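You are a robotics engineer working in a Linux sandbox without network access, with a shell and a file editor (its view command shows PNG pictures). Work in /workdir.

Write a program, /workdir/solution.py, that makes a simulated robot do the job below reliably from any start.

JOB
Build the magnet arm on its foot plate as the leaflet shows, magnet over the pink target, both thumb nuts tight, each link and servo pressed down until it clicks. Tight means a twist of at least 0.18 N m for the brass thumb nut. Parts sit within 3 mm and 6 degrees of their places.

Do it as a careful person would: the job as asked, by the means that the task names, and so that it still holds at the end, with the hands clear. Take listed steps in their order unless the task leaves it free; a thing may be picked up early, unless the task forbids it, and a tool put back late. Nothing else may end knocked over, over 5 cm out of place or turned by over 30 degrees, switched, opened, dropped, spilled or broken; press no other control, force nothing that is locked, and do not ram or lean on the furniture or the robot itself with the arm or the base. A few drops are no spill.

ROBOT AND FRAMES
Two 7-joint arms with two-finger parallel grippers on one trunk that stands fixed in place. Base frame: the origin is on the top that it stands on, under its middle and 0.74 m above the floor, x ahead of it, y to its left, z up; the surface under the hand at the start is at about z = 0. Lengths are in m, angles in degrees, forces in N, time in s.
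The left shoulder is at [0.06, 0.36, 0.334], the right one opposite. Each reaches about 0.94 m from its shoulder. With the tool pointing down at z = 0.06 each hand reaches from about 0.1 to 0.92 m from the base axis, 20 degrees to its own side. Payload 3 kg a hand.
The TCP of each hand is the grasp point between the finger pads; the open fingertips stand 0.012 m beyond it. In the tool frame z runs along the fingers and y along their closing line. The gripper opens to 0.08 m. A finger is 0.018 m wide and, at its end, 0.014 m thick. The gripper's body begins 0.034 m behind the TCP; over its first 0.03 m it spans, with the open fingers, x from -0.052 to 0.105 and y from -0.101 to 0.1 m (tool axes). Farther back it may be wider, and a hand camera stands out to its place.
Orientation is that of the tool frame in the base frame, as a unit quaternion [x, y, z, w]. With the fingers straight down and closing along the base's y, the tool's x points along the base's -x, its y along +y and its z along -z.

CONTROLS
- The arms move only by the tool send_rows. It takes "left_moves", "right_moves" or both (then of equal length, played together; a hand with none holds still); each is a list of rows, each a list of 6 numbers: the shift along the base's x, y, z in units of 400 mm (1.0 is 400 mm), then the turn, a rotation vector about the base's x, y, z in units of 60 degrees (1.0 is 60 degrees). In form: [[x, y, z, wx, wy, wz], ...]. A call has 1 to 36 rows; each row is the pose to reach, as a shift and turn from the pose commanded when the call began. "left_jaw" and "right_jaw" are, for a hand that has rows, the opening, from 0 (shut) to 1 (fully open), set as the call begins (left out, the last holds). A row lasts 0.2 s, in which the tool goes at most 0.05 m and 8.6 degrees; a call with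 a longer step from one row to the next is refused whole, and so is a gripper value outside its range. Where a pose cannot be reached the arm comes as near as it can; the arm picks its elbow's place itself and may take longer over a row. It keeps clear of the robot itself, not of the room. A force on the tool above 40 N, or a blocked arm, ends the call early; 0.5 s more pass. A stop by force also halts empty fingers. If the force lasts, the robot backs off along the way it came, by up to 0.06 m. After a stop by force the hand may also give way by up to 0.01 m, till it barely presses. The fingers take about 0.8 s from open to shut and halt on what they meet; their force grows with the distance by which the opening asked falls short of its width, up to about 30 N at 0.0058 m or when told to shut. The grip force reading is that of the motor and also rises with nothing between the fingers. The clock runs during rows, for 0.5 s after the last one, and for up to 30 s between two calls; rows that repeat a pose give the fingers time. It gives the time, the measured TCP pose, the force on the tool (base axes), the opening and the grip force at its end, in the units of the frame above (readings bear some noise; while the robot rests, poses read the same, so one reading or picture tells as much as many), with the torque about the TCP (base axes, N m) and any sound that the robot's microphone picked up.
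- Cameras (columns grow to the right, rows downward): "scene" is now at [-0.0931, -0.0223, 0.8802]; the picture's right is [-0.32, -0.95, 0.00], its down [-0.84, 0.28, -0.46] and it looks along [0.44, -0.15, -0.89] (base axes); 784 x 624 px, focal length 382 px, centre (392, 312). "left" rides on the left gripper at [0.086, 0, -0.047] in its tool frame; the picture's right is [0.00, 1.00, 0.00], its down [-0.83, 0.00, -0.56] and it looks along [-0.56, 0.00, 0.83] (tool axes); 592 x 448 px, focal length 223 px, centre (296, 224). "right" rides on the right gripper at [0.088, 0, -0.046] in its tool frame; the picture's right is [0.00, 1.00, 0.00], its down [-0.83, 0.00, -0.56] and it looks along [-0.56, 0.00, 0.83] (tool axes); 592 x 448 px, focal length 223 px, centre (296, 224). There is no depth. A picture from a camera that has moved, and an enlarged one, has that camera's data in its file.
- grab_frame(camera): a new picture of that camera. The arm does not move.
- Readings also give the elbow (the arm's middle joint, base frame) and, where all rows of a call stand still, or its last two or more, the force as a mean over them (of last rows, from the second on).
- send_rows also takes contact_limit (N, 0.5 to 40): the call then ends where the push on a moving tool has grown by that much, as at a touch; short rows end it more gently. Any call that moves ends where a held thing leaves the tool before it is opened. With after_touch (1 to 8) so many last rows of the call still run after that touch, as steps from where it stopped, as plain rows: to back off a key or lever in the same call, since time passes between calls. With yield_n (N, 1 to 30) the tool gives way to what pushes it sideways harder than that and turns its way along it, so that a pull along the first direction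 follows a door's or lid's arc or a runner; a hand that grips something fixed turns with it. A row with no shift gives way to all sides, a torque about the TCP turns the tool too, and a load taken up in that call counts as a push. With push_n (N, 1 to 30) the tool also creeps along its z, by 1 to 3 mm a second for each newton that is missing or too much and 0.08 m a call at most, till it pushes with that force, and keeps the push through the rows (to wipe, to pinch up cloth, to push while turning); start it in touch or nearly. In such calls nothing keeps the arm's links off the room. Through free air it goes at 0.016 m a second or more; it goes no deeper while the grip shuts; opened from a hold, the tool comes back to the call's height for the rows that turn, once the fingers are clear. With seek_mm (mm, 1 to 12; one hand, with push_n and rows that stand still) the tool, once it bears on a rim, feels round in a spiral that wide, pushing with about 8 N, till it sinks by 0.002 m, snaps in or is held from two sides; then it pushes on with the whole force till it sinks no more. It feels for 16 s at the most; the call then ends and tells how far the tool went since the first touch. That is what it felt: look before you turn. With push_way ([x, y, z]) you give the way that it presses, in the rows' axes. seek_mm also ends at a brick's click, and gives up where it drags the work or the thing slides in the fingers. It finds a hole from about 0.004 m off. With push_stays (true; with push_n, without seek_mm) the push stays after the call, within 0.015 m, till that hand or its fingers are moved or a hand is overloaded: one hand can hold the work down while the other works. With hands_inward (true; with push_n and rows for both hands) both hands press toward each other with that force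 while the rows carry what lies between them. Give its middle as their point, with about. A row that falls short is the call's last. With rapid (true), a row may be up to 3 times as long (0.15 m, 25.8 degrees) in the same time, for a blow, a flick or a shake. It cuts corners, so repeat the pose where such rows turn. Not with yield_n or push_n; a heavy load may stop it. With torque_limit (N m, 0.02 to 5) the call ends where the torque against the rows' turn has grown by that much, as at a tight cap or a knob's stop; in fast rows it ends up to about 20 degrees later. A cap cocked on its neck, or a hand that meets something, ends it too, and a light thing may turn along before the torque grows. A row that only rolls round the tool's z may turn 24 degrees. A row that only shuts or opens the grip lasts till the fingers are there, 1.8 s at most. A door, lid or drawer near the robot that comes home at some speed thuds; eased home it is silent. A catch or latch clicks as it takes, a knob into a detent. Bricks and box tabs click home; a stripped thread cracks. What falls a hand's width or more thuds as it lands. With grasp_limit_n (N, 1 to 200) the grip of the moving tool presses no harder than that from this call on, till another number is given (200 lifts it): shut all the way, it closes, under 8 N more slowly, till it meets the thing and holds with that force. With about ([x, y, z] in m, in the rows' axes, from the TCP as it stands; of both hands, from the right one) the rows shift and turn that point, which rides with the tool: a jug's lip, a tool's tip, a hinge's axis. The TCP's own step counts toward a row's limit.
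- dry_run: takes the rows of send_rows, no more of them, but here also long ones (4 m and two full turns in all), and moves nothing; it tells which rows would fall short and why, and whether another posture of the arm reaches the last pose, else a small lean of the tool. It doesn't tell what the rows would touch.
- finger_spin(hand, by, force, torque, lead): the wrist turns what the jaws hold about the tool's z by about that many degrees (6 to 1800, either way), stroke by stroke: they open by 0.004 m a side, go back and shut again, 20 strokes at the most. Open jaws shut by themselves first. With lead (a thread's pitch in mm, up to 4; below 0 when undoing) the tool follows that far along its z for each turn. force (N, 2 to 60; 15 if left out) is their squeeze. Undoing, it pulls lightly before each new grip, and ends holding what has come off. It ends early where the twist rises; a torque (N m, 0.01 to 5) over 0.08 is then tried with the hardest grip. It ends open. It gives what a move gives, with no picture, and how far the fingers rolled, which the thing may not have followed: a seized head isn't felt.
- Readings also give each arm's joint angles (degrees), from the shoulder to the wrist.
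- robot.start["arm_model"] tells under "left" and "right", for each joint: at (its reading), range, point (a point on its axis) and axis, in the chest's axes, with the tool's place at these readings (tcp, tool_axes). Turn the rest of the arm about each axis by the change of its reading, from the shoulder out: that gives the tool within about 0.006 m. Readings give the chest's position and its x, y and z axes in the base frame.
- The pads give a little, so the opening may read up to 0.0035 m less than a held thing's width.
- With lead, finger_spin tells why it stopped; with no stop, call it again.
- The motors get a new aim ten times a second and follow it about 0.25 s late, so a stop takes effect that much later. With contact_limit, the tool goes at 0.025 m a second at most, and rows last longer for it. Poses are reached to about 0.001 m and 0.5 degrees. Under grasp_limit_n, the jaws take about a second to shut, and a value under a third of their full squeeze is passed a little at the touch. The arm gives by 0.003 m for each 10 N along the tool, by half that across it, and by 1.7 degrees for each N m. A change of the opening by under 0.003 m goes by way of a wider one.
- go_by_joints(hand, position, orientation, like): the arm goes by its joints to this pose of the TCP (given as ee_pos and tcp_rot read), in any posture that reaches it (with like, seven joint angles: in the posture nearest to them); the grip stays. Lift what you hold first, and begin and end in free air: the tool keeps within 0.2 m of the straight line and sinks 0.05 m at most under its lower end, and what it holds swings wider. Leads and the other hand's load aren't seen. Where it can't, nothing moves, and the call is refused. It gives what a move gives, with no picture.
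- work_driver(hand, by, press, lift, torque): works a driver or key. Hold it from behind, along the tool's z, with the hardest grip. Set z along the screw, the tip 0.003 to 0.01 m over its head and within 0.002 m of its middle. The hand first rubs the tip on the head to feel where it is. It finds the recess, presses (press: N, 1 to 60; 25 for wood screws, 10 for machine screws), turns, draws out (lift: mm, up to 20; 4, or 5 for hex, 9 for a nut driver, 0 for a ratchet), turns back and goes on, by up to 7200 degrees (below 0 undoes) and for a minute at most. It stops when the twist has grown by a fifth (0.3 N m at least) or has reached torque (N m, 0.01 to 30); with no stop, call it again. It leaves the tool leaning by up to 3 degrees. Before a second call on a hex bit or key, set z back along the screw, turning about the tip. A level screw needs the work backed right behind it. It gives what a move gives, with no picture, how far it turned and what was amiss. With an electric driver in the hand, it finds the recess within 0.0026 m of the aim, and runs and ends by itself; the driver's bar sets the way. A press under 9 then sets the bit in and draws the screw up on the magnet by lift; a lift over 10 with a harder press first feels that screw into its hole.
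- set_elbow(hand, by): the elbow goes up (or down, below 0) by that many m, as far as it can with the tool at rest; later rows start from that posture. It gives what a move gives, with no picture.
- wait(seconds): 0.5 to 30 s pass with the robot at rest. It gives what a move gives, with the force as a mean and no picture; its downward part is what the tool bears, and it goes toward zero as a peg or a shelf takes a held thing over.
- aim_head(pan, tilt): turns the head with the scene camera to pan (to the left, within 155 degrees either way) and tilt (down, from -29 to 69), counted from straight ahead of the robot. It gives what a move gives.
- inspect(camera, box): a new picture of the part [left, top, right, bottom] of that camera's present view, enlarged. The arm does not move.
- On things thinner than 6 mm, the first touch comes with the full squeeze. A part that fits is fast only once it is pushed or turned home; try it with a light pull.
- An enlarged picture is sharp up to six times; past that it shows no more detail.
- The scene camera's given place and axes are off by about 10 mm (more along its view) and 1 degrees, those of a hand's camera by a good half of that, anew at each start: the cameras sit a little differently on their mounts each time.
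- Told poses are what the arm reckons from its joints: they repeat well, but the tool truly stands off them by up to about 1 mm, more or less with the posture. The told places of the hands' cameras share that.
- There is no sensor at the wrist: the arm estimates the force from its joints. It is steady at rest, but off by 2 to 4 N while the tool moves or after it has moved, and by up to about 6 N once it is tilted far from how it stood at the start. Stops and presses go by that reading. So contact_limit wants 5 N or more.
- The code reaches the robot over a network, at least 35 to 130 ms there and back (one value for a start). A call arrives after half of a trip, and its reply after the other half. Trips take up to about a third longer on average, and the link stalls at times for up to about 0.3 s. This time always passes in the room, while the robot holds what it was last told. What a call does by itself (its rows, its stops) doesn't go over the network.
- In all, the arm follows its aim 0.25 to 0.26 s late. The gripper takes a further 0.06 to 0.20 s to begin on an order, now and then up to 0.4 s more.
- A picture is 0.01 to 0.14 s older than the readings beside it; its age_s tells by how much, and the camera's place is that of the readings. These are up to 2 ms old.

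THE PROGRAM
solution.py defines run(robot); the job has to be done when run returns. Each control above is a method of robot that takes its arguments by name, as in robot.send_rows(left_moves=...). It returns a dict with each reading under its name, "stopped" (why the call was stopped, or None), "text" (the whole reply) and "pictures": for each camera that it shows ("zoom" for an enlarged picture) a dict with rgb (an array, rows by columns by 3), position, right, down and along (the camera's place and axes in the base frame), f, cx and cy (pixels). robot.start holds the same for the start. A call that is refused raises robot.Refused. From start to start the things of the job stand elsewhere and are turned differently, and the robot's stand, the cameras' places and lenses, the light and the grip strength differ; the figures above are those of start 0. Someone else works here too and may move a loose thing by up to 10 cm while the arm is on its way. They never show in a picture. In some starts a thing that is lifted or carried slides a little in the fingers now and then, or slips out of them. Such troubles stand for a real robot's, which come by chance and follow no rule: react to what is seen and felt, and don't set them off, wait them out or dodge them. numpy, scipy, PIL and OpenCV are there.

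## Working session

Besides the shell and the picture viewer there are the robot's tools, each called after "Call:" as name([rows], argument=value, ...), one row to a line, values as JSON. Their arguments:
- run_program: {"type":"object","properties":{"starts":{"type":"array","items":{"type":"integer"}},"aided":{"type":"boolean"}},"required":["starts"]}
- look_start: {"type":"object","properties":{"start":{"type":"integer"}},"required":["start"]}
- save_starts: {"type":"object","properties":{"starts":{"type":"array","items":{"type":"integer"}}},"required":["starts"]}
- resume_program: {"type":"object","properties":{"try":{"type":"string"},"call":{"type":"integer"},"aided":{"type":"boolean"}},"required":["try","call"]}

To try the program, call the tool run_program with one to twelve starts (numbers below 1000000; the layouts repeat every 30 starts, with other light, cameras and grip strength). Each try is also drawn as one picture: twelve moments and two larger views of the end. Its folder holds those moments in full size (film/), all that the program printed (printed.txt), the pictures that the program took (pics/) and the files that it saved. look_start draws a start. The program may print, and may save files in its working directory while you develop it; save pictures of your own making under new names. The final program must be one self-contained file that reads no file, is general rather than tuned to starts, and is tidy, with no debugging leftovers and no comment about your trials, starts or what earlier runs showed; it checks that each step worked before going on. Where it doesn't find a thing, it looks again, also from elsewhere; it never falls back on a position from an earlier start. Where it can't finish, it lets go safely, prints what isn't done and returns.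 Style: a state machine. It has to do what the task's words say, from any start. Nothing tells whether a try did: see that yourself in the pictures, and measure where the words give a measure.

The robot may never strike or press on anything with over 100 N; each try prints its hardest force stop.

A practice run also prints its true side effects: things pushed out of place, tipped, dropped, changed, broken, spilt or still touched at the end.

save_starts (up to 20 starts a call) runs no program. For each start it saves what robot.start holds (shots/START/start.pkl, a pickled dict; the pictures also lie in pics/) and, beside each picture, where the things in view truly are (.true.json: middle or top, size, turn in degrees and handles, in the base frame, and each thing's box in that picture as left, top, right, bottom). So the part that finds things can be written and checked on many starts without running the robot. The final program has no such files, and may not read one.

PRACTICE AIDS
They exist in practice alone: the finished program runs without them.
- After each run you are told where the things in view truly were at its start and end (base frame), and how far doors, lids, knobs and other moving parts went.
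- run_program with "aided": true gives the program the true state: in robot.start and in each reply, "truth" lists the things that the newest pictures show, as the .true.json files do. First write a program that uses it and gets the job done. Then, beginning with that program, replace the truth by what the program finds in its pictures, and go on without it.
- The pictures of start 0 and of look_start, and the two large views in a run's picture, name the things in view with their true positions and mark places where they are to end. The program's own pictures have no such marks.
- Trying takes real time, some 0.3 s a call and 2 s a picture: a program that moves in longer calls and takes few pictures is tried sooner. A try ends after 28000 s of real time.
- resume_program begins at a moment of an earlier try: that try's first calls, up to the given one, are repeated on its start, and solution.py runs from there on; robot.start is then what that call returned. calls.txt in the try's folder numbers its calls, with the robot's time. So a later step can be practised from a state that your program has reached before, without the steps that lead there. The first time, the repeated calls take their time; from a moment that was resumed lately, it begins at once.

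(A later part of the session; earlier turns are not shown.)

```bash
cd /workdir; ls; ls src dev; wc -l src/*; ls runs | tail -20; nproc; free -g
```

```text
dev
pics
runs
shots
solution.py
src
src_old
start0
dev:
a.py
ba.py
bound.pkl
build.py
calls.py
cams.pkl
core.py
data.py
dbg.py
dims.pkl
e1.py
e2.py
e3.py
e4.py
e4a.py
e5.py
ed.py
f1.py
f2.py
f3.py
f4.py
f5.py
g1.py
kin.py
lay.py
lg.sh
mc.py
meas.pkl
mk.sh
mk2.sh
models.py
mont.py
ov.py
p1.py
p2.py
p3.py
p4.py
p5.py
p6.py
q1.py
q2.py
q3.py
q4.py
q5.py
r1.py
r2.py
rep.py
show.py
t1.py
t2.py
t3.py
t4.py
t5.py
t6.py
t7.py
t8.py
t9.py
ty.pkl
vis.py
x1.py
x2.py
xlib.py
xlib2.py

src:
a_geometry.py
b_kinematics.py
c_shapes.py
d_parts.py
e_fitting.py
f_body.py
g_rig.py
h_space.py
i_finding.py
j_scene.py
k_planner.py
l_job.py
   113 src/a_geometry.py
   103 src/b_kinematics.py
   181 src/c_shapes.py
   304 src/d_parts.py
   170 src/e_fitting.py
    64 src/f_body.py
   200 src/g_rig.py
   260 src/h_space.py
   162 src/i_finding.py
   248 src/j_scene.py
   203 src/k_planner.py
   552 src/l_job.py
  2560 total
021_start7
022_start4
023_start4
024_start30
024_start31
024_start32
024_start35
024_start36
024_start38
024_start40
024_start41
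024_start46
025_start31
025_start32
025_start35
025_start36
025_start39
025_start40
025_start41
025_start46
2
               total        used        free      shared  buff/cache   available
Mem:               3           0           3           0           0           3
Swap:              0           0           0
```

```bash
cd /workdir/src; cat a_*.py b_*.py c_*.py
```

```text
import math
from collections import Counter
from contextlib import suppress
from dataclasses import dataclass, field, replace
from enum import Enum, auto
from functools import cache, cached_property, partial
from itertools import islice, product

import cv2
import numpy as np
from scipy.ndimage import correlate1d
from scipy.optimize import least_squares
from scipy.spatial import ConvexHull, cKDTree
from scipy.spatial.distance import cdist
from scipy.spatial.transform import Rotation

MM = 0.001
UP = np.array([0.0, 0.0, 1.0])
SIDES = {"left": 1, "right": -1}
class Debug:  #D
    def __getattr__(self, name): return lambda *a, **k: None  #D
DEV = [Debug()]  #D


# ---------------------------------------------------------------- rigid motions

def frame(position=(0, 0, 0), rotation=None):
    """A pose as a 4 x 4 matrix."""
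    pose = np.eye(4)
    pose[:3, 3] = position
    if rotation is not None:
        pose[:3, :3] = rotation
    return pose


def turn(axis, degrees):
    """A pose that turns about the axis 'x', 'y' or 'z'."""
    return frame(rotation=Rotation.from_euler(axis, degrees, degrees=True).as_matrix())


def twist(six):
    """The pose for a shift and a rotation vector."""
    return frame(six[:3], Rotation.from_rotvec(six[3:]).as_matrix())


def untwist(pose):
    return np.r_[pose[:3, 3], Rotation.from_matrix(pose[:3, :3]).as_rotvec()]


def inverse(pose):
    return frame(-pose[:3, :3].T @ pose[:3, 3], pose[:3, :3].T)


def carry(pose, points):
    """Points given in the frame `pose`, in the frame around it."""
    return np.asarray(points, float) @ pose[:3, :3].T + pose[:3, 3]


def raised(pose, height):
    return frame(height * UP) @ pose


def backed(pose, distance):
    """A tool pose drawn back along its fingers."""
    return pose @ frame(-distance * UP)


def heading(pose):
    """Direction of a pose's x axis on the table, in degrees."""
    return math.degrees(math.atan2(pose[1, 0], pose[0, 0]))


def tilt(pose):
    """Angle between a pose's z axis and the vertical, in degrees."""
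    return math.degrees(math.acos(min(1.0, max(-1.0, pose[2, 2]))))


def lean(tool):
    """Angle between a tool's fingers and straight down, in degrees."""
    return 180 - tilt(tool)


def gap(a, b):
    """Distance (m) and angle (degrees) between two poses."""
    six = untwist(inverse(a) @ b)
    return np.linalg.norm(six[:3]), math.degrees(np.linalg.norm(six[3:]))


def unit(vectors):
    vectors = np.asarray(vectors, float)
    return vectors / np.maximum(np.linalg.norm(vectors, axis=-1, keepdims=True), 1e-12)


def dot(a, b):
    return np.sum(a * b, axis=-1)


def tool_down(position, yaw):
    """A tool pose with the fingers straight down and the camera's side toward `yaw`."""
    return frame(position) @ turn("z", yaw) @ turn("x", 180)


def level(pose):
    """The upright pose at the same place and heading."""
    return frame(pose[:3, 3]) @ turn("z", heading(pose))


def thinned(points, spacing):
    """The numbers of the first points in each cell of a grid."""
    cells = np.floor(points / spacing).astype(np.int64) @ 4099 ** np.arange(points.shape[1])
    return np.unique(cells, return_index=True)[1]


# ---------------------------------------------------------------- kinematics

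def spin(axis, angles):
    """Rotation matrices about one axis, for an array of angles (radians)."""
    x, y, z = axis
    k = np.array([(0, -z, y), (z, 0, -x), (-y, x, 0)])
    angles = np.asarray(angles)[..., None, None]
    return np.eye(3) + np.sin(angles) * k + (1 - np.cos(angles)) * (k @ k)


def rotate(matrices, vectors):
    return (matrices @ vectors[..., None])[..., 0]


def angle_about(axis, a, b):
    """The turn about `axis` that takes direction a to direction b."""
    return np.arctan2(dot(np.cross(a, b), axis), dot(a, b) - dot(a, axis) * dot(b, axis))


def two_angles(first, second, a, b, branch):
    """Turns about two square axes with spin(first) spin(second) a = b; nan where none exist."""
    along_first, along_second = dot(b, first), dot(a, second)
    with np.errstate(invalid="ignore"):
        across = branch * np.sqrt(dot(a, a) - along_first ** 2 - along_second ** 2)
    between = (along_first[..., None] * first + along_second[..., None] * second
               + across[..., None] * np.cross(first, second))
    return angle_about(first, between, b), angle_about(second, a, between)


class Kinematics:
    """One arm's joints, from the model that the robot reports. Angles are in degrees."""

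    def __init__(self, model, chest):
        self.zero = np.array(model["at"])
        self.low, self.high = np.array(model["range"]).T
        self.point = carry(chest, model["point"])
        self.axis = unit(np.array(model["axis"]) @ chest[:3, :3].T)
        self.tool = chest @ frame(model["tcp"], np.array(model["tool_axes"]).T)
        self.shoulder = self.point[0]

    def chain(self, joints):
        """For postures (n x 7): the joints' places and axes (n x 7 x 3), and the tool poses (n x 4 x 4)."""
        angles = np.radians(np.atleast_2d(joints) - self.zero)
        moved = np.tile(np.eye(4), (len(angles), 1, 1))
        places, axes = [], []
        for k in range(7):
            places.append(moved[:, :3, :3] @ self.point[k] + moved[:, :3, 3])
            axes.append(moved[:, :3, :3] @ self.axis[k])
            step = np.tile(np.eye(4), (len(angles), 1, 1))
            step[:, :3, :3] = spin(self.axis[k], angles[:, k])
            step[:, :3, 3] = self.point[k] - step[:, :3, :3] @ self.point[k]
            moved = moved @ step
        return np.stack(places, 1), np.stack(axes, 1), moved @ self.tool

    def pose(self, joints):
        return self.chain(joints)[2][0]

    def glide(self, joints, pose):
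        """The postures that the least joint motion leads to when the tool goes straight to a pose,
        and which of them get there."""
        joints = np.atleast_2d(joints)
        for steps_left in (3, 2, 1, 1, 1):
            places, axes, tools = self.chain(joints)
            slopes = np.concatenate([np.cross(axes, tools[:, None, :3, 3] - places), axes], 2)
            turns = Rotation.from_matrix(pose[:3, :3] @ tools[:, :3, :3].transpose(0, 2, 1)).as_rotvec()
            error = np.c_[pose[:3, 3] - tools[:, :3, 3], turns]
            normal = slopes.transpose(0, 2, 1) @ slopes + 1e-5 * np.eye(6)
            joints = joints + np.degrees(slopes @ np.linalg.solve(normal, error[..., None]))[..., 0] / steps_left
        return joints, np.linalg.norm(error, axis=1) < 0.003

    def postures(self, pose):
        """Postures within the joints' ranges that reach a pose, sampled along the last joint."""
        axis, shoulder, elbow, wrist = self.axis, self.shoulder, self.point[3], self.point[4]
        whole = pose @ inverse(self.tool)
        a7 = np.radians(np.arange(self.low[6] + 1, self.high[6], 2.0) - self.zero[6])
        back7 = spin(axis[6], -a7)
        reach = carry(whole, rotate(back7, wrist - self.point[6]) + self.point[6]) - shoulder
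        upper, fore = shoulder - elbow, wrist - elbow
        cosine = (dot(upper, upper) + dot(fore, fore) - dot(reach, reach)) / (
            2 * np.linalg.norm(upper) * np.linalg.norm(fore))
        straight = angle_about(axis[3], fore, upper)
        with np.errstate(invalid="ignore"):
            a4 = straight - np.sign(straight) * np.arccos(cosine)
        turn4 = spin(axis[3], a4)
        before = rotate(turn4.transpose(0, 2, 1), upper) + elbow - wrist
        unturned = whole[:3, :3] @ back7
        after = rotate(unturned.transpose(0, 2, 1), -reach)
        found = []
        for wrist_branch in (1, -1):
            a5, a6 = two_angles(axis[4], axis[5], after, before, wrist_branch)
            ball = unturned @ (turn4 @ spin(axis[4], a5) @ spin(axis[5], a6)).transpose(0, 2, 1)
            for shoulder_branch in (1, -1):
                third = np.broadcast_to(axis[2], reach.shape)
                a1, a2 = two_angles(axis[0], axis[1], third, ball @ axis[2], shoulder_branch)
                rest = (spin(axis[0], a1) @ spin(axis[1], a2)).transpose(0, 2, 1) @ ball
                a3 = angle_about(axis[2], axis[1], rest @ axis[1])
                found.append(np.stack([a1, a2, a3, a4, a5, a6, a7], 1))
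        joints = np.degrees(np.concatenate(found)) + self.zero
        joints = joints[np.isfinite(joints).all(1)]
        joints = (joints - self.low) % 360 + self.low
        return joints[(joints < self.high).all(1)]


# ---------------------------------------------------------------- shapes

def ring(radius, x=0.0, y=0.0, sides=28, phase=0.0):
    angles = np.radians(phase) + np.arange(sides) * 2 * np.pi / sides
    return np.c_[x + radius * np.cos(angles), y + radius * np.sin(angles)]


def arc(radius, x, y, first, last, steps=5):
    angles = np.radians(np.linspace(first, last, steps + 1))
    return np.c_[x + radius * np.cos(angles), y + radius * np.sin(angles)]


def span(x0, x1, y0, y1, corners=(0, 0, 0, 0)):
    """A rectangle; `corners` are radii, counter-clockwise from (x1, y1)."""
    pieces = []
    for k, (x, y, sx, sy) in enumerate(((x1, y1, 1, 1), (x0, y1, -1, 1), (x0, y0, -1, -1), (x1, y0, 1, -1))):
        r = corners[k]
        pieces.append(arc(r, x - sx * r, y - sy * r, 90 * k, 90 * k + 90) if r else [[x, y]])
    return np.concatenate(pieces).astype(float)


def oblong(length, width, x=0.0, radius=0):
    return span(x - length / 2, x + length / 2, -width / 2, width / 2, (radius,) * 4)


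class Prism:
    """An outline with holes (mm), drawn out along one axis. `soft` is its edges' radius."""

    ORDER = {"z": [0, 1, 2], "y": [0, 2, 1], "x": [1, 2, 0]}

    def __init__(self, paint, outline, low, high, axis="z", holes=(), soft=0.0):
        self.paint, self.soft = paint, soft * MM
        self.low, self.high = sorted((low * MM, high * MM))
        self.axes = np.eye(3)[self.ORDER[axis]]
        self.loops = [np.asarray(outline) * MM] + [np.asarray(hole)[::-1] * MM for hole in holes]
        self.a = np.concatenate(self.loops)
        self.b = np.concatenate([np.roll(loop, -1, 0) for loop in self.loops])
        self.before = np.concatenate([np.roll(loop, 1, 0) for loop in self.loops])

    def lift(self, flat, height):
        return np.c_[flat, np.full(len(flat), height)] @ self.axes

    def corners(self):
        return np.r_[self.lift(self.loops[0], self.low), self.lift(self.loops[0], self.high)]

    def covers(self, flat):
        x, y = flat[:, :1], flat[:, 1:2]
        (ax, ay), (bx, by) = self.a.T, self.b.T
        straddles = (ay > y) != (by > y)
        left = x < ax + (y - ay) * (bx - ax) / np.where(by == ay, 1.0, by - ay)
        return (straddles & left).sum(1) % 2 == 1

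    def contains(self, points):
        local = points @ self.axes.T
        return (local[:, 2] > self.low) & (local[:, 2] < self.high) & self.covers(local)

    def hides(self, points, eye):
        """Which points are hidden from the eye by this prism."""
        start = points @ self.axes.T
        ray = self.axes @ eye - start
        with np.errstate(divide="ignore", invalid="ignore"):
            near = (np.r_[self.a.min(0), self.low] - start) / ray
            far = (np.r_[self.a.max(0), self.high] - start) / ray
            enter, leave = np.minimum(near, far).max(1), np.maximum(near, far).min(1)
            hidden = (enter <= leave) & (leave > 0) & (enter < 1)
            start, ray, side = start[hidden], ray[hidden], self.b - self.a
            dx, dy = self.a[:, 0] - start[:, :1], self.a[:, 1] - start[:, 1:2]
            cross = ray[:, :1] * side[:, 1] - ray[:, 1:2] * side[:, 0]
            t = (dx * side[:, 1] - dy * side[:, 0]) / cross
            s = (dx * ray[:, 1:2] - dy * ray[:, :1]) / cross
            z = start[:, 2:] + t * ray[:, 2:]
            hit = ((t > 0) & (s >= 0) & (s <= 1) & (z > self.low) & (z < self.high)).any(1)
            for height in (self.low, self.high):
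                t = (height - start[:, 2]) / ray[:, 2]
                hit |= (t > 0) & self.covers(start + t[:, None] * ray)
        hidden[hidden] = hit
        return hidden

    def edges(self):
        """Rows of: the two ends, the two faces' normals, edge radius, and whether the faces meet smoothly."""
        def outward(a, b):
            return self.lift(unit(b - a)[:, ::-1] * (1, -1), 0.0)

        side, previous = outward(self.a, self.b), outward(self.before, self.a)
        axis, none = np.tile(self.axes[2], (len(side), 1)), np.zeros(len(side))
        smooth = dot(side, previous) > 0.88
        convex = dot(previous, self.lift(self.b - self.a, 0.0)) < 0
        rims = [np.c_[self.lift(self.a, height), self.lift(self.b, height), side, sign * axis, none + self.soft, none]
                for height, sign in ((self.low, -1), (self.high, 1))]
        uprights = np.c_[self.lift(self.a, self.low), self.lift(self.a, self.high), side, previous,
                         self.soft * (convex & ~smooth), smooth]
        return np.concatenate(rims + [uprights])

    def skin(self, step):
        """Points just outside the faces."""
        def ticks(low, high):
            count = math.ceil((high - low) / step)
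            return low + (np.arange(count) + 0.5) * (high - low) / count

        flat = np.stack(np.meshgrid(*map(ticks, self.a.min(0), self.a.max(0))), -1).reshape(-1, 2)
        flat = flat[self.covers(flat)]
        rim = np.concatenate([a + np.outer(ticks(0, math.dist(a, b)), unit(b - a))
                              + 0.03 * MM * unit(b - a)[::-1] * (1, -1) for a, b in zip(self.a, self.b)])
        return np.concatenate([self.lift(flat, self.low - 0.03 * MM), self.lift(flat, self.high + 0.03 * MM)]
                              + [self.lift(rim, height) for height in ticks(self.low, self.high)])


class Shape:
    """A union of prisms, with painted points on its skin and points along the edges that a camera can see."""

    STEP = 0.7 * MM

    def __init__(self, *prisms, grain=2 * MM):
        self.prisms = prisms
        self.corners = np.concatenate([prism.corners() for prism in prisms])
        self.low, self.high = self.corners.min(0), self.corners.max(0)
        self.middle = (self.low + self.high) / 2
        self.radius = np.linalg.norm(self.corners - self.middle, axis=1).max()
        table = np.concatenate([prism.edges() for prism in prisms])
        counts = np.maximum(1, np.round(np.linalg.norm(table[:, 3:6] - table[:, :3], axis=1) / self.STEP)).astype(int)
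        self.edge = np.repeat(np.arange(len(table)), counts)
        self.share = np.concatenate([(np.arange(n) + 0.5) / n for n in counts])
        self.table = table
        self.keep(self.creases())
        skins = [prism.skin(grain) for prism in prisms]
        skins = [skin[self.paints_at(skin) == ""] for skin in skins]
        self.skin = np.concatenate(skins)
        self.paints = np.repeat([prism.paint for prism in prisms], list(map(len, skins)))
        cloud = np.r_[self.points, self.skin]
        self.cloud = cloud[thinned(cloud, 2.5 * grain)]

    def keep(self, chosen):
        self.edge, self.share = self.edge[chosen], self.share[chosen]
        rows = self.table[self.edge]
        self.points = rows[:, :3] + self.share[:, None] * (rows[:, 3:6] - rows[:, :3])
        self.tangents = unit(rows[:, 3:6] - rows[:, :3])
        self.first, self.second = rows[:, 6:9], rows[:, 9:12]
        self.soft, self.smooth = rows[:, 12], rows[:, 13] > 0

    def paints_at(self, points):
        paints = np.full(len(points), "", object)
        for prism in self.prisms:
            paints[prism.contains(points)] = prism.paint
        return paints

    def creases(self):
        """Which edge points are neither buried nor on a flat seam between prisms of one paint."""
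        self.keep(slice(None))
        across = np.where(self.smooth[:, None], np.cross(self.first, self.tangents), self.second)
        around = np.stack([self.paints_at(self.points + 0.04 * MM * (i * self.first + j * across))
                           for i in (1, -1) for j in (1, -1)], 1)
        solid = (around != "").sum(1)
        kinds = np.array([len(set(row) - {""}) for row in around])
        self.inset = solid > 1
        wanted = (solid < 4) & (self.smooth | (solid != 2) | (kinds > 1))
        self.table[self.edge[wanted & self.inset & ~self.smooth], 12] = 0.0
        return wanted

    def hides(self, points, eye):
        hidden = np.zeros(len(points), bool)
        for prism in self.prisms:
            hidden[~hidden] = prism.hides(points[~hidden], eye)
        return hidden

    def seen_from(self, eye, every=1):
        """The edge points visible from an eye (own frame): their numbers and places."""
        chosen = np.arange(0, len(self.points), every)
        sight = unit(eye - self.points[chosen])
        one, two = dot(sight, self.first[chosen]), dot(sight, self.second[chosen])
        outline = one * two < 0
        wanted = outline | (~self.smooth[chosen] & (np.minimum(one, two) > 0))
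        chosen, sight, outline = chosen[wanted], sight[wanted], outline[wanted]
        bisector = self.first[chosen] + self.second[chosen]
        clear = ~self.hides(self.points[chosen] + 0.25 * MM * sight + 0.01 * MM * bisector, eye)
        sideways = unit(np.cross(sight, self.tangents[chosen]))
        sideways *= np.sign(dot(sideways, bisector))[:, None]
        bulge = np.where(outline[:, None], sideways, unit(bisector))
        points = self.points[chosen] + self.soft[chosen, None] * (bulge - bisector)
        return chosen[clear], points[clear]
```

```bash
cd /workdir/src; cat d_*.py e_*.py
```

```text
# ---------------------------------------------------------------- the kit (sizes in mm)

def notched(x0, x1, top, axle_x, axle_z, corners):
    """A side plate with a slot, open below, for a servo's axle."""
    outline = span(x0, x1, 0, top, (0, 0) + corners)
    slot = np.r_[[[axle_x - 7.4, 0]], arc(7.4, axle_x, axle_z, 180, 0, 10), [[axle_x + 7.4, 0]]]
    return np.r_[outline[:8], slot, outline[8:]]


def joint_servo(length, width, height, axle_z, axle_y, label):
    return Shape(
        Prism("black", oblong(length, width), 0, height, soft=0.9),
        Prism("steel", ring(7, 0, axle_z), -axle_y, axle_y, "y", soft=0.4),
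        Prism("black", ring(2.1, 0, axle_z, 16), -axle_y - 0.1, axle_y + 0.1, "y"),
        Prism("steel", span(*label), -length / 2 - 0.1, length / 2 + 0.1, "x"))


def thumb_nut(rim):
    return Shape(Prism("yellow", ring(6.5), 0, 5, holes=[ring(2.8, sides=20)], soft=0.5),
                 Prism("yellow", rim, 5, 16, holes=[ring(2.8, sides=20)]))


@dataclass(eq=False)
class Grip:
    """The tool's pose in a part's frame, the width between the pads, how much less it is liked,
    and whether the part can be seated with it or only moved about on the table."""
    pose: np.ndarray
    width: float
    cost: float
    seats: bool

    @property
    def opening(self):
        return min(self.width + 11 * MM, 0.08)


PAD = frame((0, 0, 4 * MM))


def grips(x, z, width, yaws, cost=0.0, seats=True, angles=(0, 15, -15, 30, -30, 45, -45)):
    """Grips from above, straight and leaning about the closing line with the fingertips no lower."""
    found = []
    for angle in angles:
        lift = 8 * (math.cos(math.radians(angle)) - 1) + 9 * abs(math.sin(math.radians(angle)))
        found += [Grip(tool_down((x * MM, 0, (z + lift) * MM), yaw) @ PAD @ turn("y", angle) @ inverse(PAD),
                       width * MM, cost, seats) for yaw in yaws]
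    return found


def pinches(x, z, width, yaws, cost=0.0, seats=True, face=0):
    """Grips from all round a closing line, with that line in the middle of the pads or nearer their ends.
    Where the faces reach `face` mm around the line, the pads may also stay that much short of it."""
    offsets = [(0, 0), (0, 4), (4, 4), (-4, 4)] + [(aside, face) for aside in (0, 6, -6) if face]
    return [Grip(tool_down((x * MM, 0, z * MM), yaw) @ turn("y", angle) @ frame(-PAD[:3, 3] - (aside * MM, 0, back * MM)),
                 width * MM, cost + abs(aside) / 3 + back / 2, seats)
            for yaw, angle, (aside, back) in product(yaws, range(0, 360, 15), offsets)]


@dataclass
class Goal:
    """Where a thing is let go, where it then comes to lie, and how much less that is liked."""
    pose: np.ndarray
    settled: np.ndarray
    cost: float = 0.0

    def moved(self, motion):
        return Goal(motion @ self.pose, motion @ self.settled, self.cost)


ALONG, ACROSS, ANY_WAY = (0, 180), (90, 270), range(0, 360, 30)


@dataclass(eq=False)
class Kind:
    """A kind of thing. Its frame stands on its foot; `folds` is how often it repeats in a turn.
    `grips` are for when it stands, `pinch_lines` for when it has fallen over."""
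    name: str
    paint: str
    folds: int
    shape: Shape
    grips: list = ()
    pinch_lines: list = ()

    @property
    def round(self):
        return self.folds > 4

    def alike(self, pose):
        """Poses in which the thing looks and fits the same."""
        count = min(self.folds, 12)
        return [pose @ turn("z", 360 * k / count) for k in range(count)]

    def grounded(self, pose, floor=0.0):
        """A pose moved up or down until the thing touches a floor."""
        return raised(pose, floor - carry(pose, self.shape.corners)[:, 2].min())

    @cached_property
    def centre(self):
        return self.shape.skin.mean(0)

    @cached_property
    def pinches(self):
        """The grips from all round that keep the gripper clear of the thing itself."""
        own = spheres(self.shape.cloud, 0)
        return [grip for line in self.pinch_lines for grip in pinches(*line) if all(
            gripper_room(backed(grip.pose, back), grip.width + 3 * MM, own) > 0.5 * MM for back in (0, 0.015))]

    @cached_property
    def rests(self):
        """The ways in which the thing can lie on the table, the least tilted first."""
        faces, found = ConvexHull(self.shape.corners).equations, []
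        heights = -(faces[:, :3] @ self.centre + faces[:, 3])
        for face, height in sorted(zip(faces, heights), key=lambda pair: pair[1]):
            stable = height < heights[faces[:, :3] @ face[:3] > 0.96].min() + 0.1 * MM
            stable &= (faces[:, :3] @ (self.centre + height * face[:3]) + faces[:, 3]).max() < 0.3 * MM
            slope, yaw = math.degrees(math.acos(np.clip(-face[2], -1, 1))), math.degrees(math.atan2(face[1], face[0]))
            rest = raised(turn("y", slope) @ turn("z", 0 if self.round or abs(face[2]) > 0.999 else -yaw), -face[3])
            if stable and height < 6 * self.shape.high[1] and all(
                    pose[2, :3] @ rest[2, :3] < 0.9 for other in found for pose in self.alike(other)):
                found.append(rest)
        return sorted(found, key=tilt)

    @cache
    def landing(self, grip, number):
        """How a thing held with a grip is let go over the origin so that it comes to lie in one of its rests:
        flat if the gripper clears the table so, else on an edge over which it tips back. None if it cannot be."""
        for tip, rest in product((0, 10, -10, 20, -20, 30, -30, 45, -45), self.alike(self.rests[number])):
            if abs((rest @ grip.pose)[2, 1]) < 0.2 and lean(rest @ grip.pose @ turn("y", tip)) < 65:
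                rest = frame(-carry(rest, self.shape.middle) * (1, 1, 0)) @ rest
                edge = carry(rest, self.shape.corners)
                tipped = [twist(np.r_[0, 0, 0, math.radians(share * tip) * (rest @ grip.pose)[:3, 1]]) for share in (1, 1.4, 1.7)]
                edge = edge[carry(tipped[0], edge)[:, 2].argmin()]
                tipped = [self.grounded(frame(edge) @ pose @ frame(-edge) @ rest) for pose in tipped]
                rising = np.diff([carry(pose, self.centre)[2] for pose in tipped]).min() >= 0
                if rising and table_room(tipped[0] @ grip.pose, grip.opening) > MM:
                    return Goal(tipped[0], rest, abs(tip) / 5)
        return None

    @cached_property
    def twins(self):
        """The turns about its middle after which the thing takes about the same room."""
        size, found = self.shape.high - self.shape.low, []
        for rotation in sorted(Rotation.create_group("O").as_matrix(), key=lambda matrix: -matrix.trace()):
            twin = frame(self.shape.middle - rotation @ self.shape.middle, rotation)
            if np.abs(np.abs(rotation) @ size - size).max() < 9 * MM and all(
                    gap(pose, twin)[1] > 35 for other in found for pose in self.alike(other)):
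                found.append(twin)
        return found


PLATE = Kind("foot plate", "pink", 1, Shape(
    Prism("wood", span(-72, 172.2, -49.9, 49.9), 0, 12, soft=0.4),
    Prism("pink", ring(24.1, 137.3, sides=48), 12, 12.1, holes=[ring(15.2, 137.3, sides=48)]),
    Prism("pink", ring(6, 137.3), 12, 12.1),
    *[Prism("yellow", ring(6.2, x, sides=6, phase=30), 12, 45.4) for x in (-43, 43)],
    *[Prism("steel", ring(2.5, x, sides=16), 45.4, 57.7, soft=1) for x in (-43, 43)],
    *[Prism("steel", ring(4.3, x, y, 16), 12, 12.7, soft=0.3) for x in (-62.3, 162.4) for y in (-40.1, 40.1)]))

CARD = Kind("leaflet", "white", 1, Shape(
    Prism("white", [(0, 0), (193, 0), (135, 265)], -210, 210, "x"), grain=6 * MM))

BLOCK = Kind("wood block", "wood", 4, Shape(Prism("wood", oblong(50, 50), 0, 50, holes=[ring(3.4, sides=16)])))

BASE_SERVO = Kind("base servo", "black", 2, Shape(
    Prism("black", oblong(46, 32), 0, 38, soft=0.9),
    Prism("black", oblong(104.2, 22, radius=5.2), 32.5, 36, holes=[ring(2.8, x, sides=20) for x in (-43, 43)]),
    Prism("steel", ring(11.1), 38, 40.1),
    Prism("steel", oblong(14, 8), 40.1, 47, soft=0.8),
), grips(0, 27, 32, ALONG) + grips(0, 38, 32, ALONG, cost=2) + grips(0, 53, 14, ACROSS, cost=9),
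    [(0, 26, 32, ALONG), (0, 12, 32, ALONG, 2), (0, 14, 46, ACROSS, 2, False, 13)])

NUT = Kind("brass thumb nut", "yellow", 18, thumb_nut(ring(1, sides=36) * np.tile([[13.1], [12.4]], (18, 1))),
           grips(0, 17.5, 26, ANY_WAY, angles=[0]) + grips(0, 17.5, 26, ANY_WAY, seats=False, angles=[-40, -20, 20, 40]),
           [(0, 10.5, 26, ANY_WAY, 0, False), (0, 8.5, 26, ANY_WAY, 1, False)])

TURNTABLE = Kind("grey turntable", "grey", 2, Shape(
    Prism("grey", ring(27.5, sides=40), 0, 9, holes=[oblong(14.7, 8.7)]),
    Prism("grey", oblong(42.3, 34.2), 9, 21, holes=[oblong(37.3, 29.3)]),
), grips(0, 22.5, 34.4, ALONG) + grips(0, 22.5, 42.3, ACROSS, cost=2)
    + grips(0, 14.5, 55, (-45, -25, 25, 45, 135, 155, 205, 225), cost=5),
    [(0, 5.5, 55, ANY_WAY)])

SHOULDER_SERVO = Kind("shoulder servo", "black", 2, joint_servo(36, 28, 52, 38, 18.4, (-11.2, 11.2, 20.6, 32)),
                      grips(0, 40, 36, ACROSS) + grips(0, 40, 36.8, ALONG, cost=3),
                      [(0, 36, 36, ACROSS, 0, True, 10), (0, 16, 36, ACROSS, 2, False, 10), (0, 38, 36.8, ALONG, 2), (0, 14, 28, ALONG, 2, False, 10)])

RED_LINK = Kind("red link", "red", 2, Shape(
    *[Prism("red", notched(-18, 18, 97, 0, 12, (4.2, 4.2)), 14.4 * s, 17.4 * s, "y") for s in (-1, 1)],
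    *[Prism("red", oblong(36, 34.8), low, high) for low, high in ((26.3, 30.5), (60.3, 64.3), (94.1, 97))],
    Prism("red", oblong(36, 34.8), 97, 109, holes=[oblong(30.9, 22.9)], soft=0.6),
), grips(0, 100, 34.8, ALONG) + grips(0, 103, 36, ACROSS, cost=1),
    [(0, 98, 34.8, ALONG), (0, 62, 34.8, ALONG), (0, 101, 36, ACROSS), (0, 28, 34.8, ALONG, 2, False),
     (0, 62, 36, ACROSS, 4, False), (0, 28, 36, ACROSS, 5, False)])

ELBOW_SERVO = Kind("elbow servo", "black", 2, joint_servo(30, 22, 42, 31, 15.5, (-8.1, 8.1, 15.7, 27.1)),
                   grips(0, 31, 30, ACROSS) + grips(0, 31, 31, ALONG, cost=3),
                   [(0, 29, 30, ACROSS, 0, True, 8), (0, 14, 30, ACROSS, 2, False, 8), (0, 31, 31, ALONG, 2),
                    (0, 11, 22, ALONG, 2, False, 8)])

YELLOW_LINK = Kind("yellow link", "yellow", 1, Shape(
    *[Prism("yellow", notched(-71, 71, 24, -41, 10, (4.8, 0)), 11.4 * s, 14.45 * s, "y") for s in (-1, 1)],
    Prism("yellow", oblong(142, 28.9), 21, 24),
    Prism("yellow", oblong(17.8, 11.8, 57), 24, 35.8, soft=0.7),
), grips(-23, 17, 28.8, [180]) + grips(-23, 17, 28.8, [0], cost=2) + grips(-59, 17, 28.8, ALONG, cost=6)
    + grips(10, 17, 28.8, ALONG, seats=False) + grips(40, 24, 28.8, ALONG, cost=3, seats=False)
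    + grips(57, 37.5, 17.8, ACROSS, cost=6, seats=False),
    [(-20, 14, 28.8, ALONG), (-60, 14, 28.8, ALONG, 3), (15, 14, 28.8, ALONG, 0, False),
     (55, 14, 28.8, ALONG, 3, False), (57, 32, 17.8, ACROSS, 3, False), (57, 36, 17.8, ACROSS, 5, False)])

BRACKET = Kind("blue magnet bracket", "blue", 1, Shape(
    Prism("blue", span(-34.5, 34.5, -15, 15, (7.9, 0, 0, 7.9)), 0, 12,
          holes=[oblong(18.9, 12.9, -19.5), ring(9.5, 19.5)]),
), grips(-17, 14.5, 30, ALONG) + grips(0, 14.5, 69, ACROSS, cost=5) + grips(15, 14.5, 30, ALONG, cost=3, seats=False),
    [(-17, 7, 30, ALONG), (15, 7, 30, ALONG, 1, False), (0, 7, 69, ACROSS, 2)])

COIL = Kind("red magnet coil", "red", 360, Shape(
    Prism("white", ring(8.6), 0, 2.7, soft=0.4),
    Prism("red", ring(8.85), 2.7, 42.2),
    Prism("white", ring(13.65), 42.2, 52.6, holes=[ring(3.2, sides=20)], soft=0.4),
), grips(0, 55.5, 27, ANY_WAY), [(0, 48.5, 27, ALONG), (0, 22, 17.7, ANY_WAY, 1, False)])

CORE = Kind("steel magnet core", "steel", 6, Shape(
    Prism("steel", ring(3, sides=20), 0, 75),
    Prism("steel", ring(7.55, sides=6, phase=30), 75, 85.8, soft=0.4),
), grips(0, 88.5, 13.1, range(30, 390, 60)), [(0, 81.5, 14, ALONG), (0, 55, 6, ALONG, 4, False)])

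# From afar the nut's knurl is lost, and the core's shaft mirrors the wood so that only its head stands out.
PLAIN_NUT = Kind(NUT.name, "yellow", 360, thumb_nut(ring(12.8)))
CORE_IN_BLOCK = Kind(CORE.name, "white", 4, Shape(
    *BLOCK.shape.prisms, Prism("wood", ring(3, sides=20), 50, 79), Prism("white", ring(7.1), 79, 89.8)))


class Finish(Enum):
    """What makes a part fast once it is in its seat."""
    REST = auto()
    CLICK = auto()
    TIGHTEN = auto()


@dataclass(eq=False)
class Step:
    """A step of the leaflet. The part seats at (x, z) of the part of step `on`, after sliding `depth` down,
    and may be pressed with `force` (N) at the most."""
    kind: Kind
    on: int
    x: float
    z: float
    depth: float
    finish: Finish = Finish.REST
    force: float = 5

    @property
    def seat(self):
        return frame((self.x * MM, 0, self.z * MM))


STEPS = (
    Step(PLATE, 0, 0, 0, 0),
    Step(BASE_SERVO, 0, 0, 12.9, 12.5, Finish.REST, 15),
    Step(NUT, 0, -43, 48.9, 10.2, Finish.TIGHTEN),
    Step(NUT, 0, 43, 48.9, 10.2, Finish.TIGHTEN),
    Step(TURNTABLE, 1, 0, 40, 7, Finish.CLICK, 26),
    Step(SHOULDER_SERVO, 4, 0, 9, 12, Finish.CLICK, 26),
    Step(RED_LINK, 5, 0, 26.3, 26, Finish.CLICK, 26),
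    Step(ELBOW_SERVO, 6, 0, 97.3, 12, Finish.CLICK, 26),
    Step(YELLOW_LINK, 7, 41, 21, 21, Finish.CLICK, 22),
    Step(BRACKET, 8, 76.5, 24, 12, Finish.CLICK, 14),
    Step(COIL, 9, 19.5, -30.2, 42.2),
    Step(CORE, 10, 0, -21.8, 75),
)


@dataclass(eq=False)
class Thing:
    kind: Kind
    pose: np.ndarray

    @property
    def shape(self):
        return self.kind.shape

    @property
    def middle(self):
        return carry(self.pose, self.shape.middle)

    @property
    def corners(self):
        return carry(self.pose, self.shape.corners)

    @property
    def upright(self):
        return tilt(self.pose) < 8

    @property
    def grips(self):
        return self.kind.grips if self.upright else self.kind.pinches

    def laid(self):
        """The thing itself. If it is round and has fallen over, its frame is turned so that its y axis is level."""
        if self.kind.round and 8 <= tilt(self.pose) <= 172:
            self.pose = self.pose @ turn("z", math.degrees(math.atan2(-self.pose[2, 1], -self.pose[2, 0])))
        return self


# ---------------------------------------------------------------- pictures and pose fitting

class View:
    """A picture with its camera's pose (x right, y down, z along the view)."""

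    def __init__(self, picture, correction=np.eye(4)):
        axes = np.array([picture[name] for name in ("right", "down", "along")]).T
        self.told = frame(picture["position"], Rotation.from_matrix(axes).as_matrix())
        self.pose = self.told @ correction
        self.rgb = picture["rgb"]
        self.f, self.centre = picture["f"], np.array([picture["cx"], picture["cy"]]) - 0.5
        self.size = np.array(self.rgb.shape[1::-1])
        self.smooth = cv2.GaussianBlur(self.rgb.astype(np.float32), (0, 0), 1.0)
        self.brightness = float(np.median(self.smooth[::4, ::4]))

    @property
    def eye(self):
        return self.pose[:3, 3]

    def pixels(self, points):
        local = (np.asarray(points) - self.eye) @ self.pose[:3, :3]
        return self.centre + self.f * local[..., :2] / np.maximum(local[..., 2:], 1e-3)

    def shows(self, pixels, margin=0):
        return ((pixels >= margin) & (pixels < self.size - 1 - margin)).all(-1)

    def scale(self, point):
        """Pixels for each metre at a point."""
        return self.f / max((point - self.eye) @ self.pose[:3, 2], 1e-3)

    def box_around(self, points, margin):
        """The part of this picture, in its own proportions, that shows the points."""
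        pixels = np.clip(self.pixels(points), 0, self.size)
        low, high = pixels.min(0), pixels.max(0)
        extent = high - low + 2 * margin * self.scale(np.mean(points, 0))
        half = self.size * np.clip((extent / self.size).max(), 1 / 6, 1) / 2
        middle = np.clip((low + high) / 2, half, self.size - half)
        return np.r_[middle - half, middle + half]

    def covered(self, things, spheres):
        """The pixels taken by some things and spheres (centre and radius). The plate's board counts as table."""
        mask = np.zeros(self.rgb.shape[:2], np.uint8)
        outlines = [carry(thing.pose, prism.corners()) for thing in things for prism in thing.shape.prisms
                    if prism is not PLATE.shape.prisms[0]]
        globe = unit([way for way in np.ndindex(3, 3, 3) if way != (1, 1, 1)] - np.ones(3)) * 1.05
        for corners in outlines + [sphere[:3] + sphere[3] * globe for sphere in spheres]:
            if ((corners - self.eye) @ self.pose[:3, 2]).min() > 0.01:
                cv2.fillConvexPoly(mask, cv2.convexHull(np.round(self.pixels(corners)).astype(np.int32)), 1)
        return mask


def sample(image, pixels):
    pixels = pixels.astype(np.float32)
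    return cv2.remap(image, pixels[..., 0], pixels[..., 1], cv2.INTER_LINEAR, borderMode=cv2.BORDER_REPLICATE)


def hidden_by(things, points, eye):
    points = points + 0.3 * MM * unit(eye - points)
    hidden = np.zeros(len(points), bool)
    for thing in things:
        back = inverse(thing.pose)
        hidden[~hidden] = thing.shape.hides(carry(back, points[~hidden]), carry(back, eye))
    return hidden


@dataclass
class Fit:
    """A fitted pose; the share of the shape's edges that the picture shows; how firmly they fix the pose."""
    pose: np.ndarray
    score: float = 0.0
    weight: np.ndarray = field(default_factory=lambda: np.zeros((6, 6)))
    count: int = 0  #D


class EdgeMatch:
    """A shape's visible edge points in a view, with the picture's edges found across each."""

    def __init__(self, view, shape, pose, reach, blockers=(), most=900):
        every = max(1, int(len(shape.points) / (3 * most)), int(2.5 / (view.scale(pose[:3, 3]) * shape.STEP)))
        chosen, points = shape.seen_from(carry(inverse(pose), view.eye), every)
        world = carry(pose, points)
        wanted = view.shows(view.pixels(world), 3)
        wanted[wanted] = ~hidden_by(blockers, world[wanted], view.eye)
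        self.view, self.chosen, self.points = view, chosen[wanted], points[wanted]
        self.origin = view.pixels(world[wanted])
        step = view.pixels(carry(pose, self.points + 0.1 * MM * shape.tangents[self.chosen])) - self.origin
        self.across = unit(step)[:, ::-1] * (1, -1)
        if len(self.points):
            self.find_edges(int(reach) + 2, unit(step))

    def find_edges(self, reach, along):
        offsets = np.arange(-reach - 1, reach + 2)
        lines = self.origin[:, None] + offsets[:, None] * self.across[:, None]
        taps = [sample(self.view.smooth, lines + shift * along[:, None]) for shift in (-2, 0, 2)]
        profile = sum(taps) / 3
        slope = np.linalg.norm(profile[:, 2:] - profile[:, :-2], axis=2) / 2
        drift = np.linalg.norm(taps[2] - taps[0], axis=2)[:, 2:-2] / 4
        left, mid, right = slope[:, :-2], slope[:, 1:-1], slope[:, 2:]
        peak = (mid > left) & (mid >= right)
        self.offsets = offsets[2:-2] + 0.5 * (left - right) / np.minimum(left - 2 * mid + right, -1e-9) * peak
        faint = 0.02 * (profile[:, 2:-2].mean(2) + 0.25 * self.view.brightness + 5)
        self.strength = peak * mid ** 2 / (mid ** 2 + faint ** 2 + (3 * drift) ** 2)

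    def shifts(self, pose):
        return dot(self.view.pixels(carry(pose, self.points)) - self.origin, self.across)

    def pull(self, pose, width):
        """For each point: how far the picture's edge lies from it (pixels), and how much that counts."""
        apart = self.offsets - self.shifts(pose)[:, None]
        votes = self.strength * np.exp(-0.5 * (apart / width) ** 2)
        total = votes.sum(1)
        return (votes * apart).sum(1) / (total + 1e-9), total / (total + 0.35)

    def slopes(self, pose):
        """Change of each point's shift with a small motion of the shape in its own frame."""
        to_camera = inverse(self.view.pose) @ pose
        local = carry(to_camera, self.points)
        gradient = np.c_[self.across, -dot(self.across, local[:, :2]) / local[:, 2]] * self.view.f / local[:, 2:]
        gradient = gradient @ to_camera[:3, :3]
        return np.c_[gradient, np.cross(self.points, gradient)]

    def score(self, pose, width):
        apart = self.offsets - self.shifts(pose)[:, None]
        return float((self.strength * np.exp(-0.5 * (apart / width) ** 2)).max(1).mean())


def stiffness(pose, shift, tilt, axes=np.eye(3), spinless=False):
    """A prior on a pose: spreads of its shift (mm) and turn (degrees) along `axes`, in its own frame."""
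    own = pose[:3, :3].T @ axes
    prior = np.zeros((6, 6))
    prior[:3, :3] = own @ np.diag((np.array(shift) * MM) ** -2.0) @ own.T
    prior[3:, 3:] = own @ np.diag(np.radians(tilt) ** -2.0) @ own.T
    prior[5, 5] += 1e8 * spinless
    return prior


def fit_pose(view, shape, guess, reach, prior, blockers=(), most=900):
    """Moves a shape until its edges lie on the picture's, searching `reach` metres around the guess."""
    pose, scale = guess, view.scale(carry(guess, shape.middle))
    width = max(reach * scale / 1.5, 1.5)
    widths = list(np.geomspace(width, 1.2, 2 + int(math.log(width / 1.2) / math.log(1.8))))
    for width in widths:
        match = EdgeMatch(view, shape, pose, 3 * width, blockers, most if width < 3 else most // 2)
        if len(match.points) < 15:
            return Fit(guess)
        for _ in range(6):
            error, trust = match.pull(pose, width)
            slopes = match.slopes(pose)
            weight = trust * min(1.0, 60 / len(trust)) / (0.5 * width) ** 2
            normal = slopes.T @ (weight[:, None] * slopes)
            step = np.linalg.solve(normal + prior, slopes.T @ (weight * error) - prior @ untwist(inverse(guess) @ pose))
            pose = pose @ twist(step)
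    return Fit(pose, match.score(pose, max(1.0, 0.2 * MM * scale)), normal, len(trust))


def best_fit(view, kind, guesses, reach, prior, blockers=(), most=900):
    """The best of the fits from some guesses, in doubt an upright one; `prior` gives the prior for each guess.
    A round thing keeps its guess's heading."""
    if kind is NUT and view.scale(guesses[0][:3, 3]) < 4000:
        kind = PLAIN_NUT
    fits = []
    for guess in guesses:
        for phase in (0, 7, -7) if kind is NUT else (0,):
            start = guess @ turn("z", phase)
            fits.append(fit_pose(view, kind.shape, start, reach, prior(start), blockers, most))
            if kind.folds >= 12:
                fits[-1].pose = fits[-1].pose @ turn("z", -heading(inverse(guess) @ fits[-1].pose))
    return max(fits, key=lambda fit: fit.score + 0.03 * (tilt(fit.pose) < 8))
```

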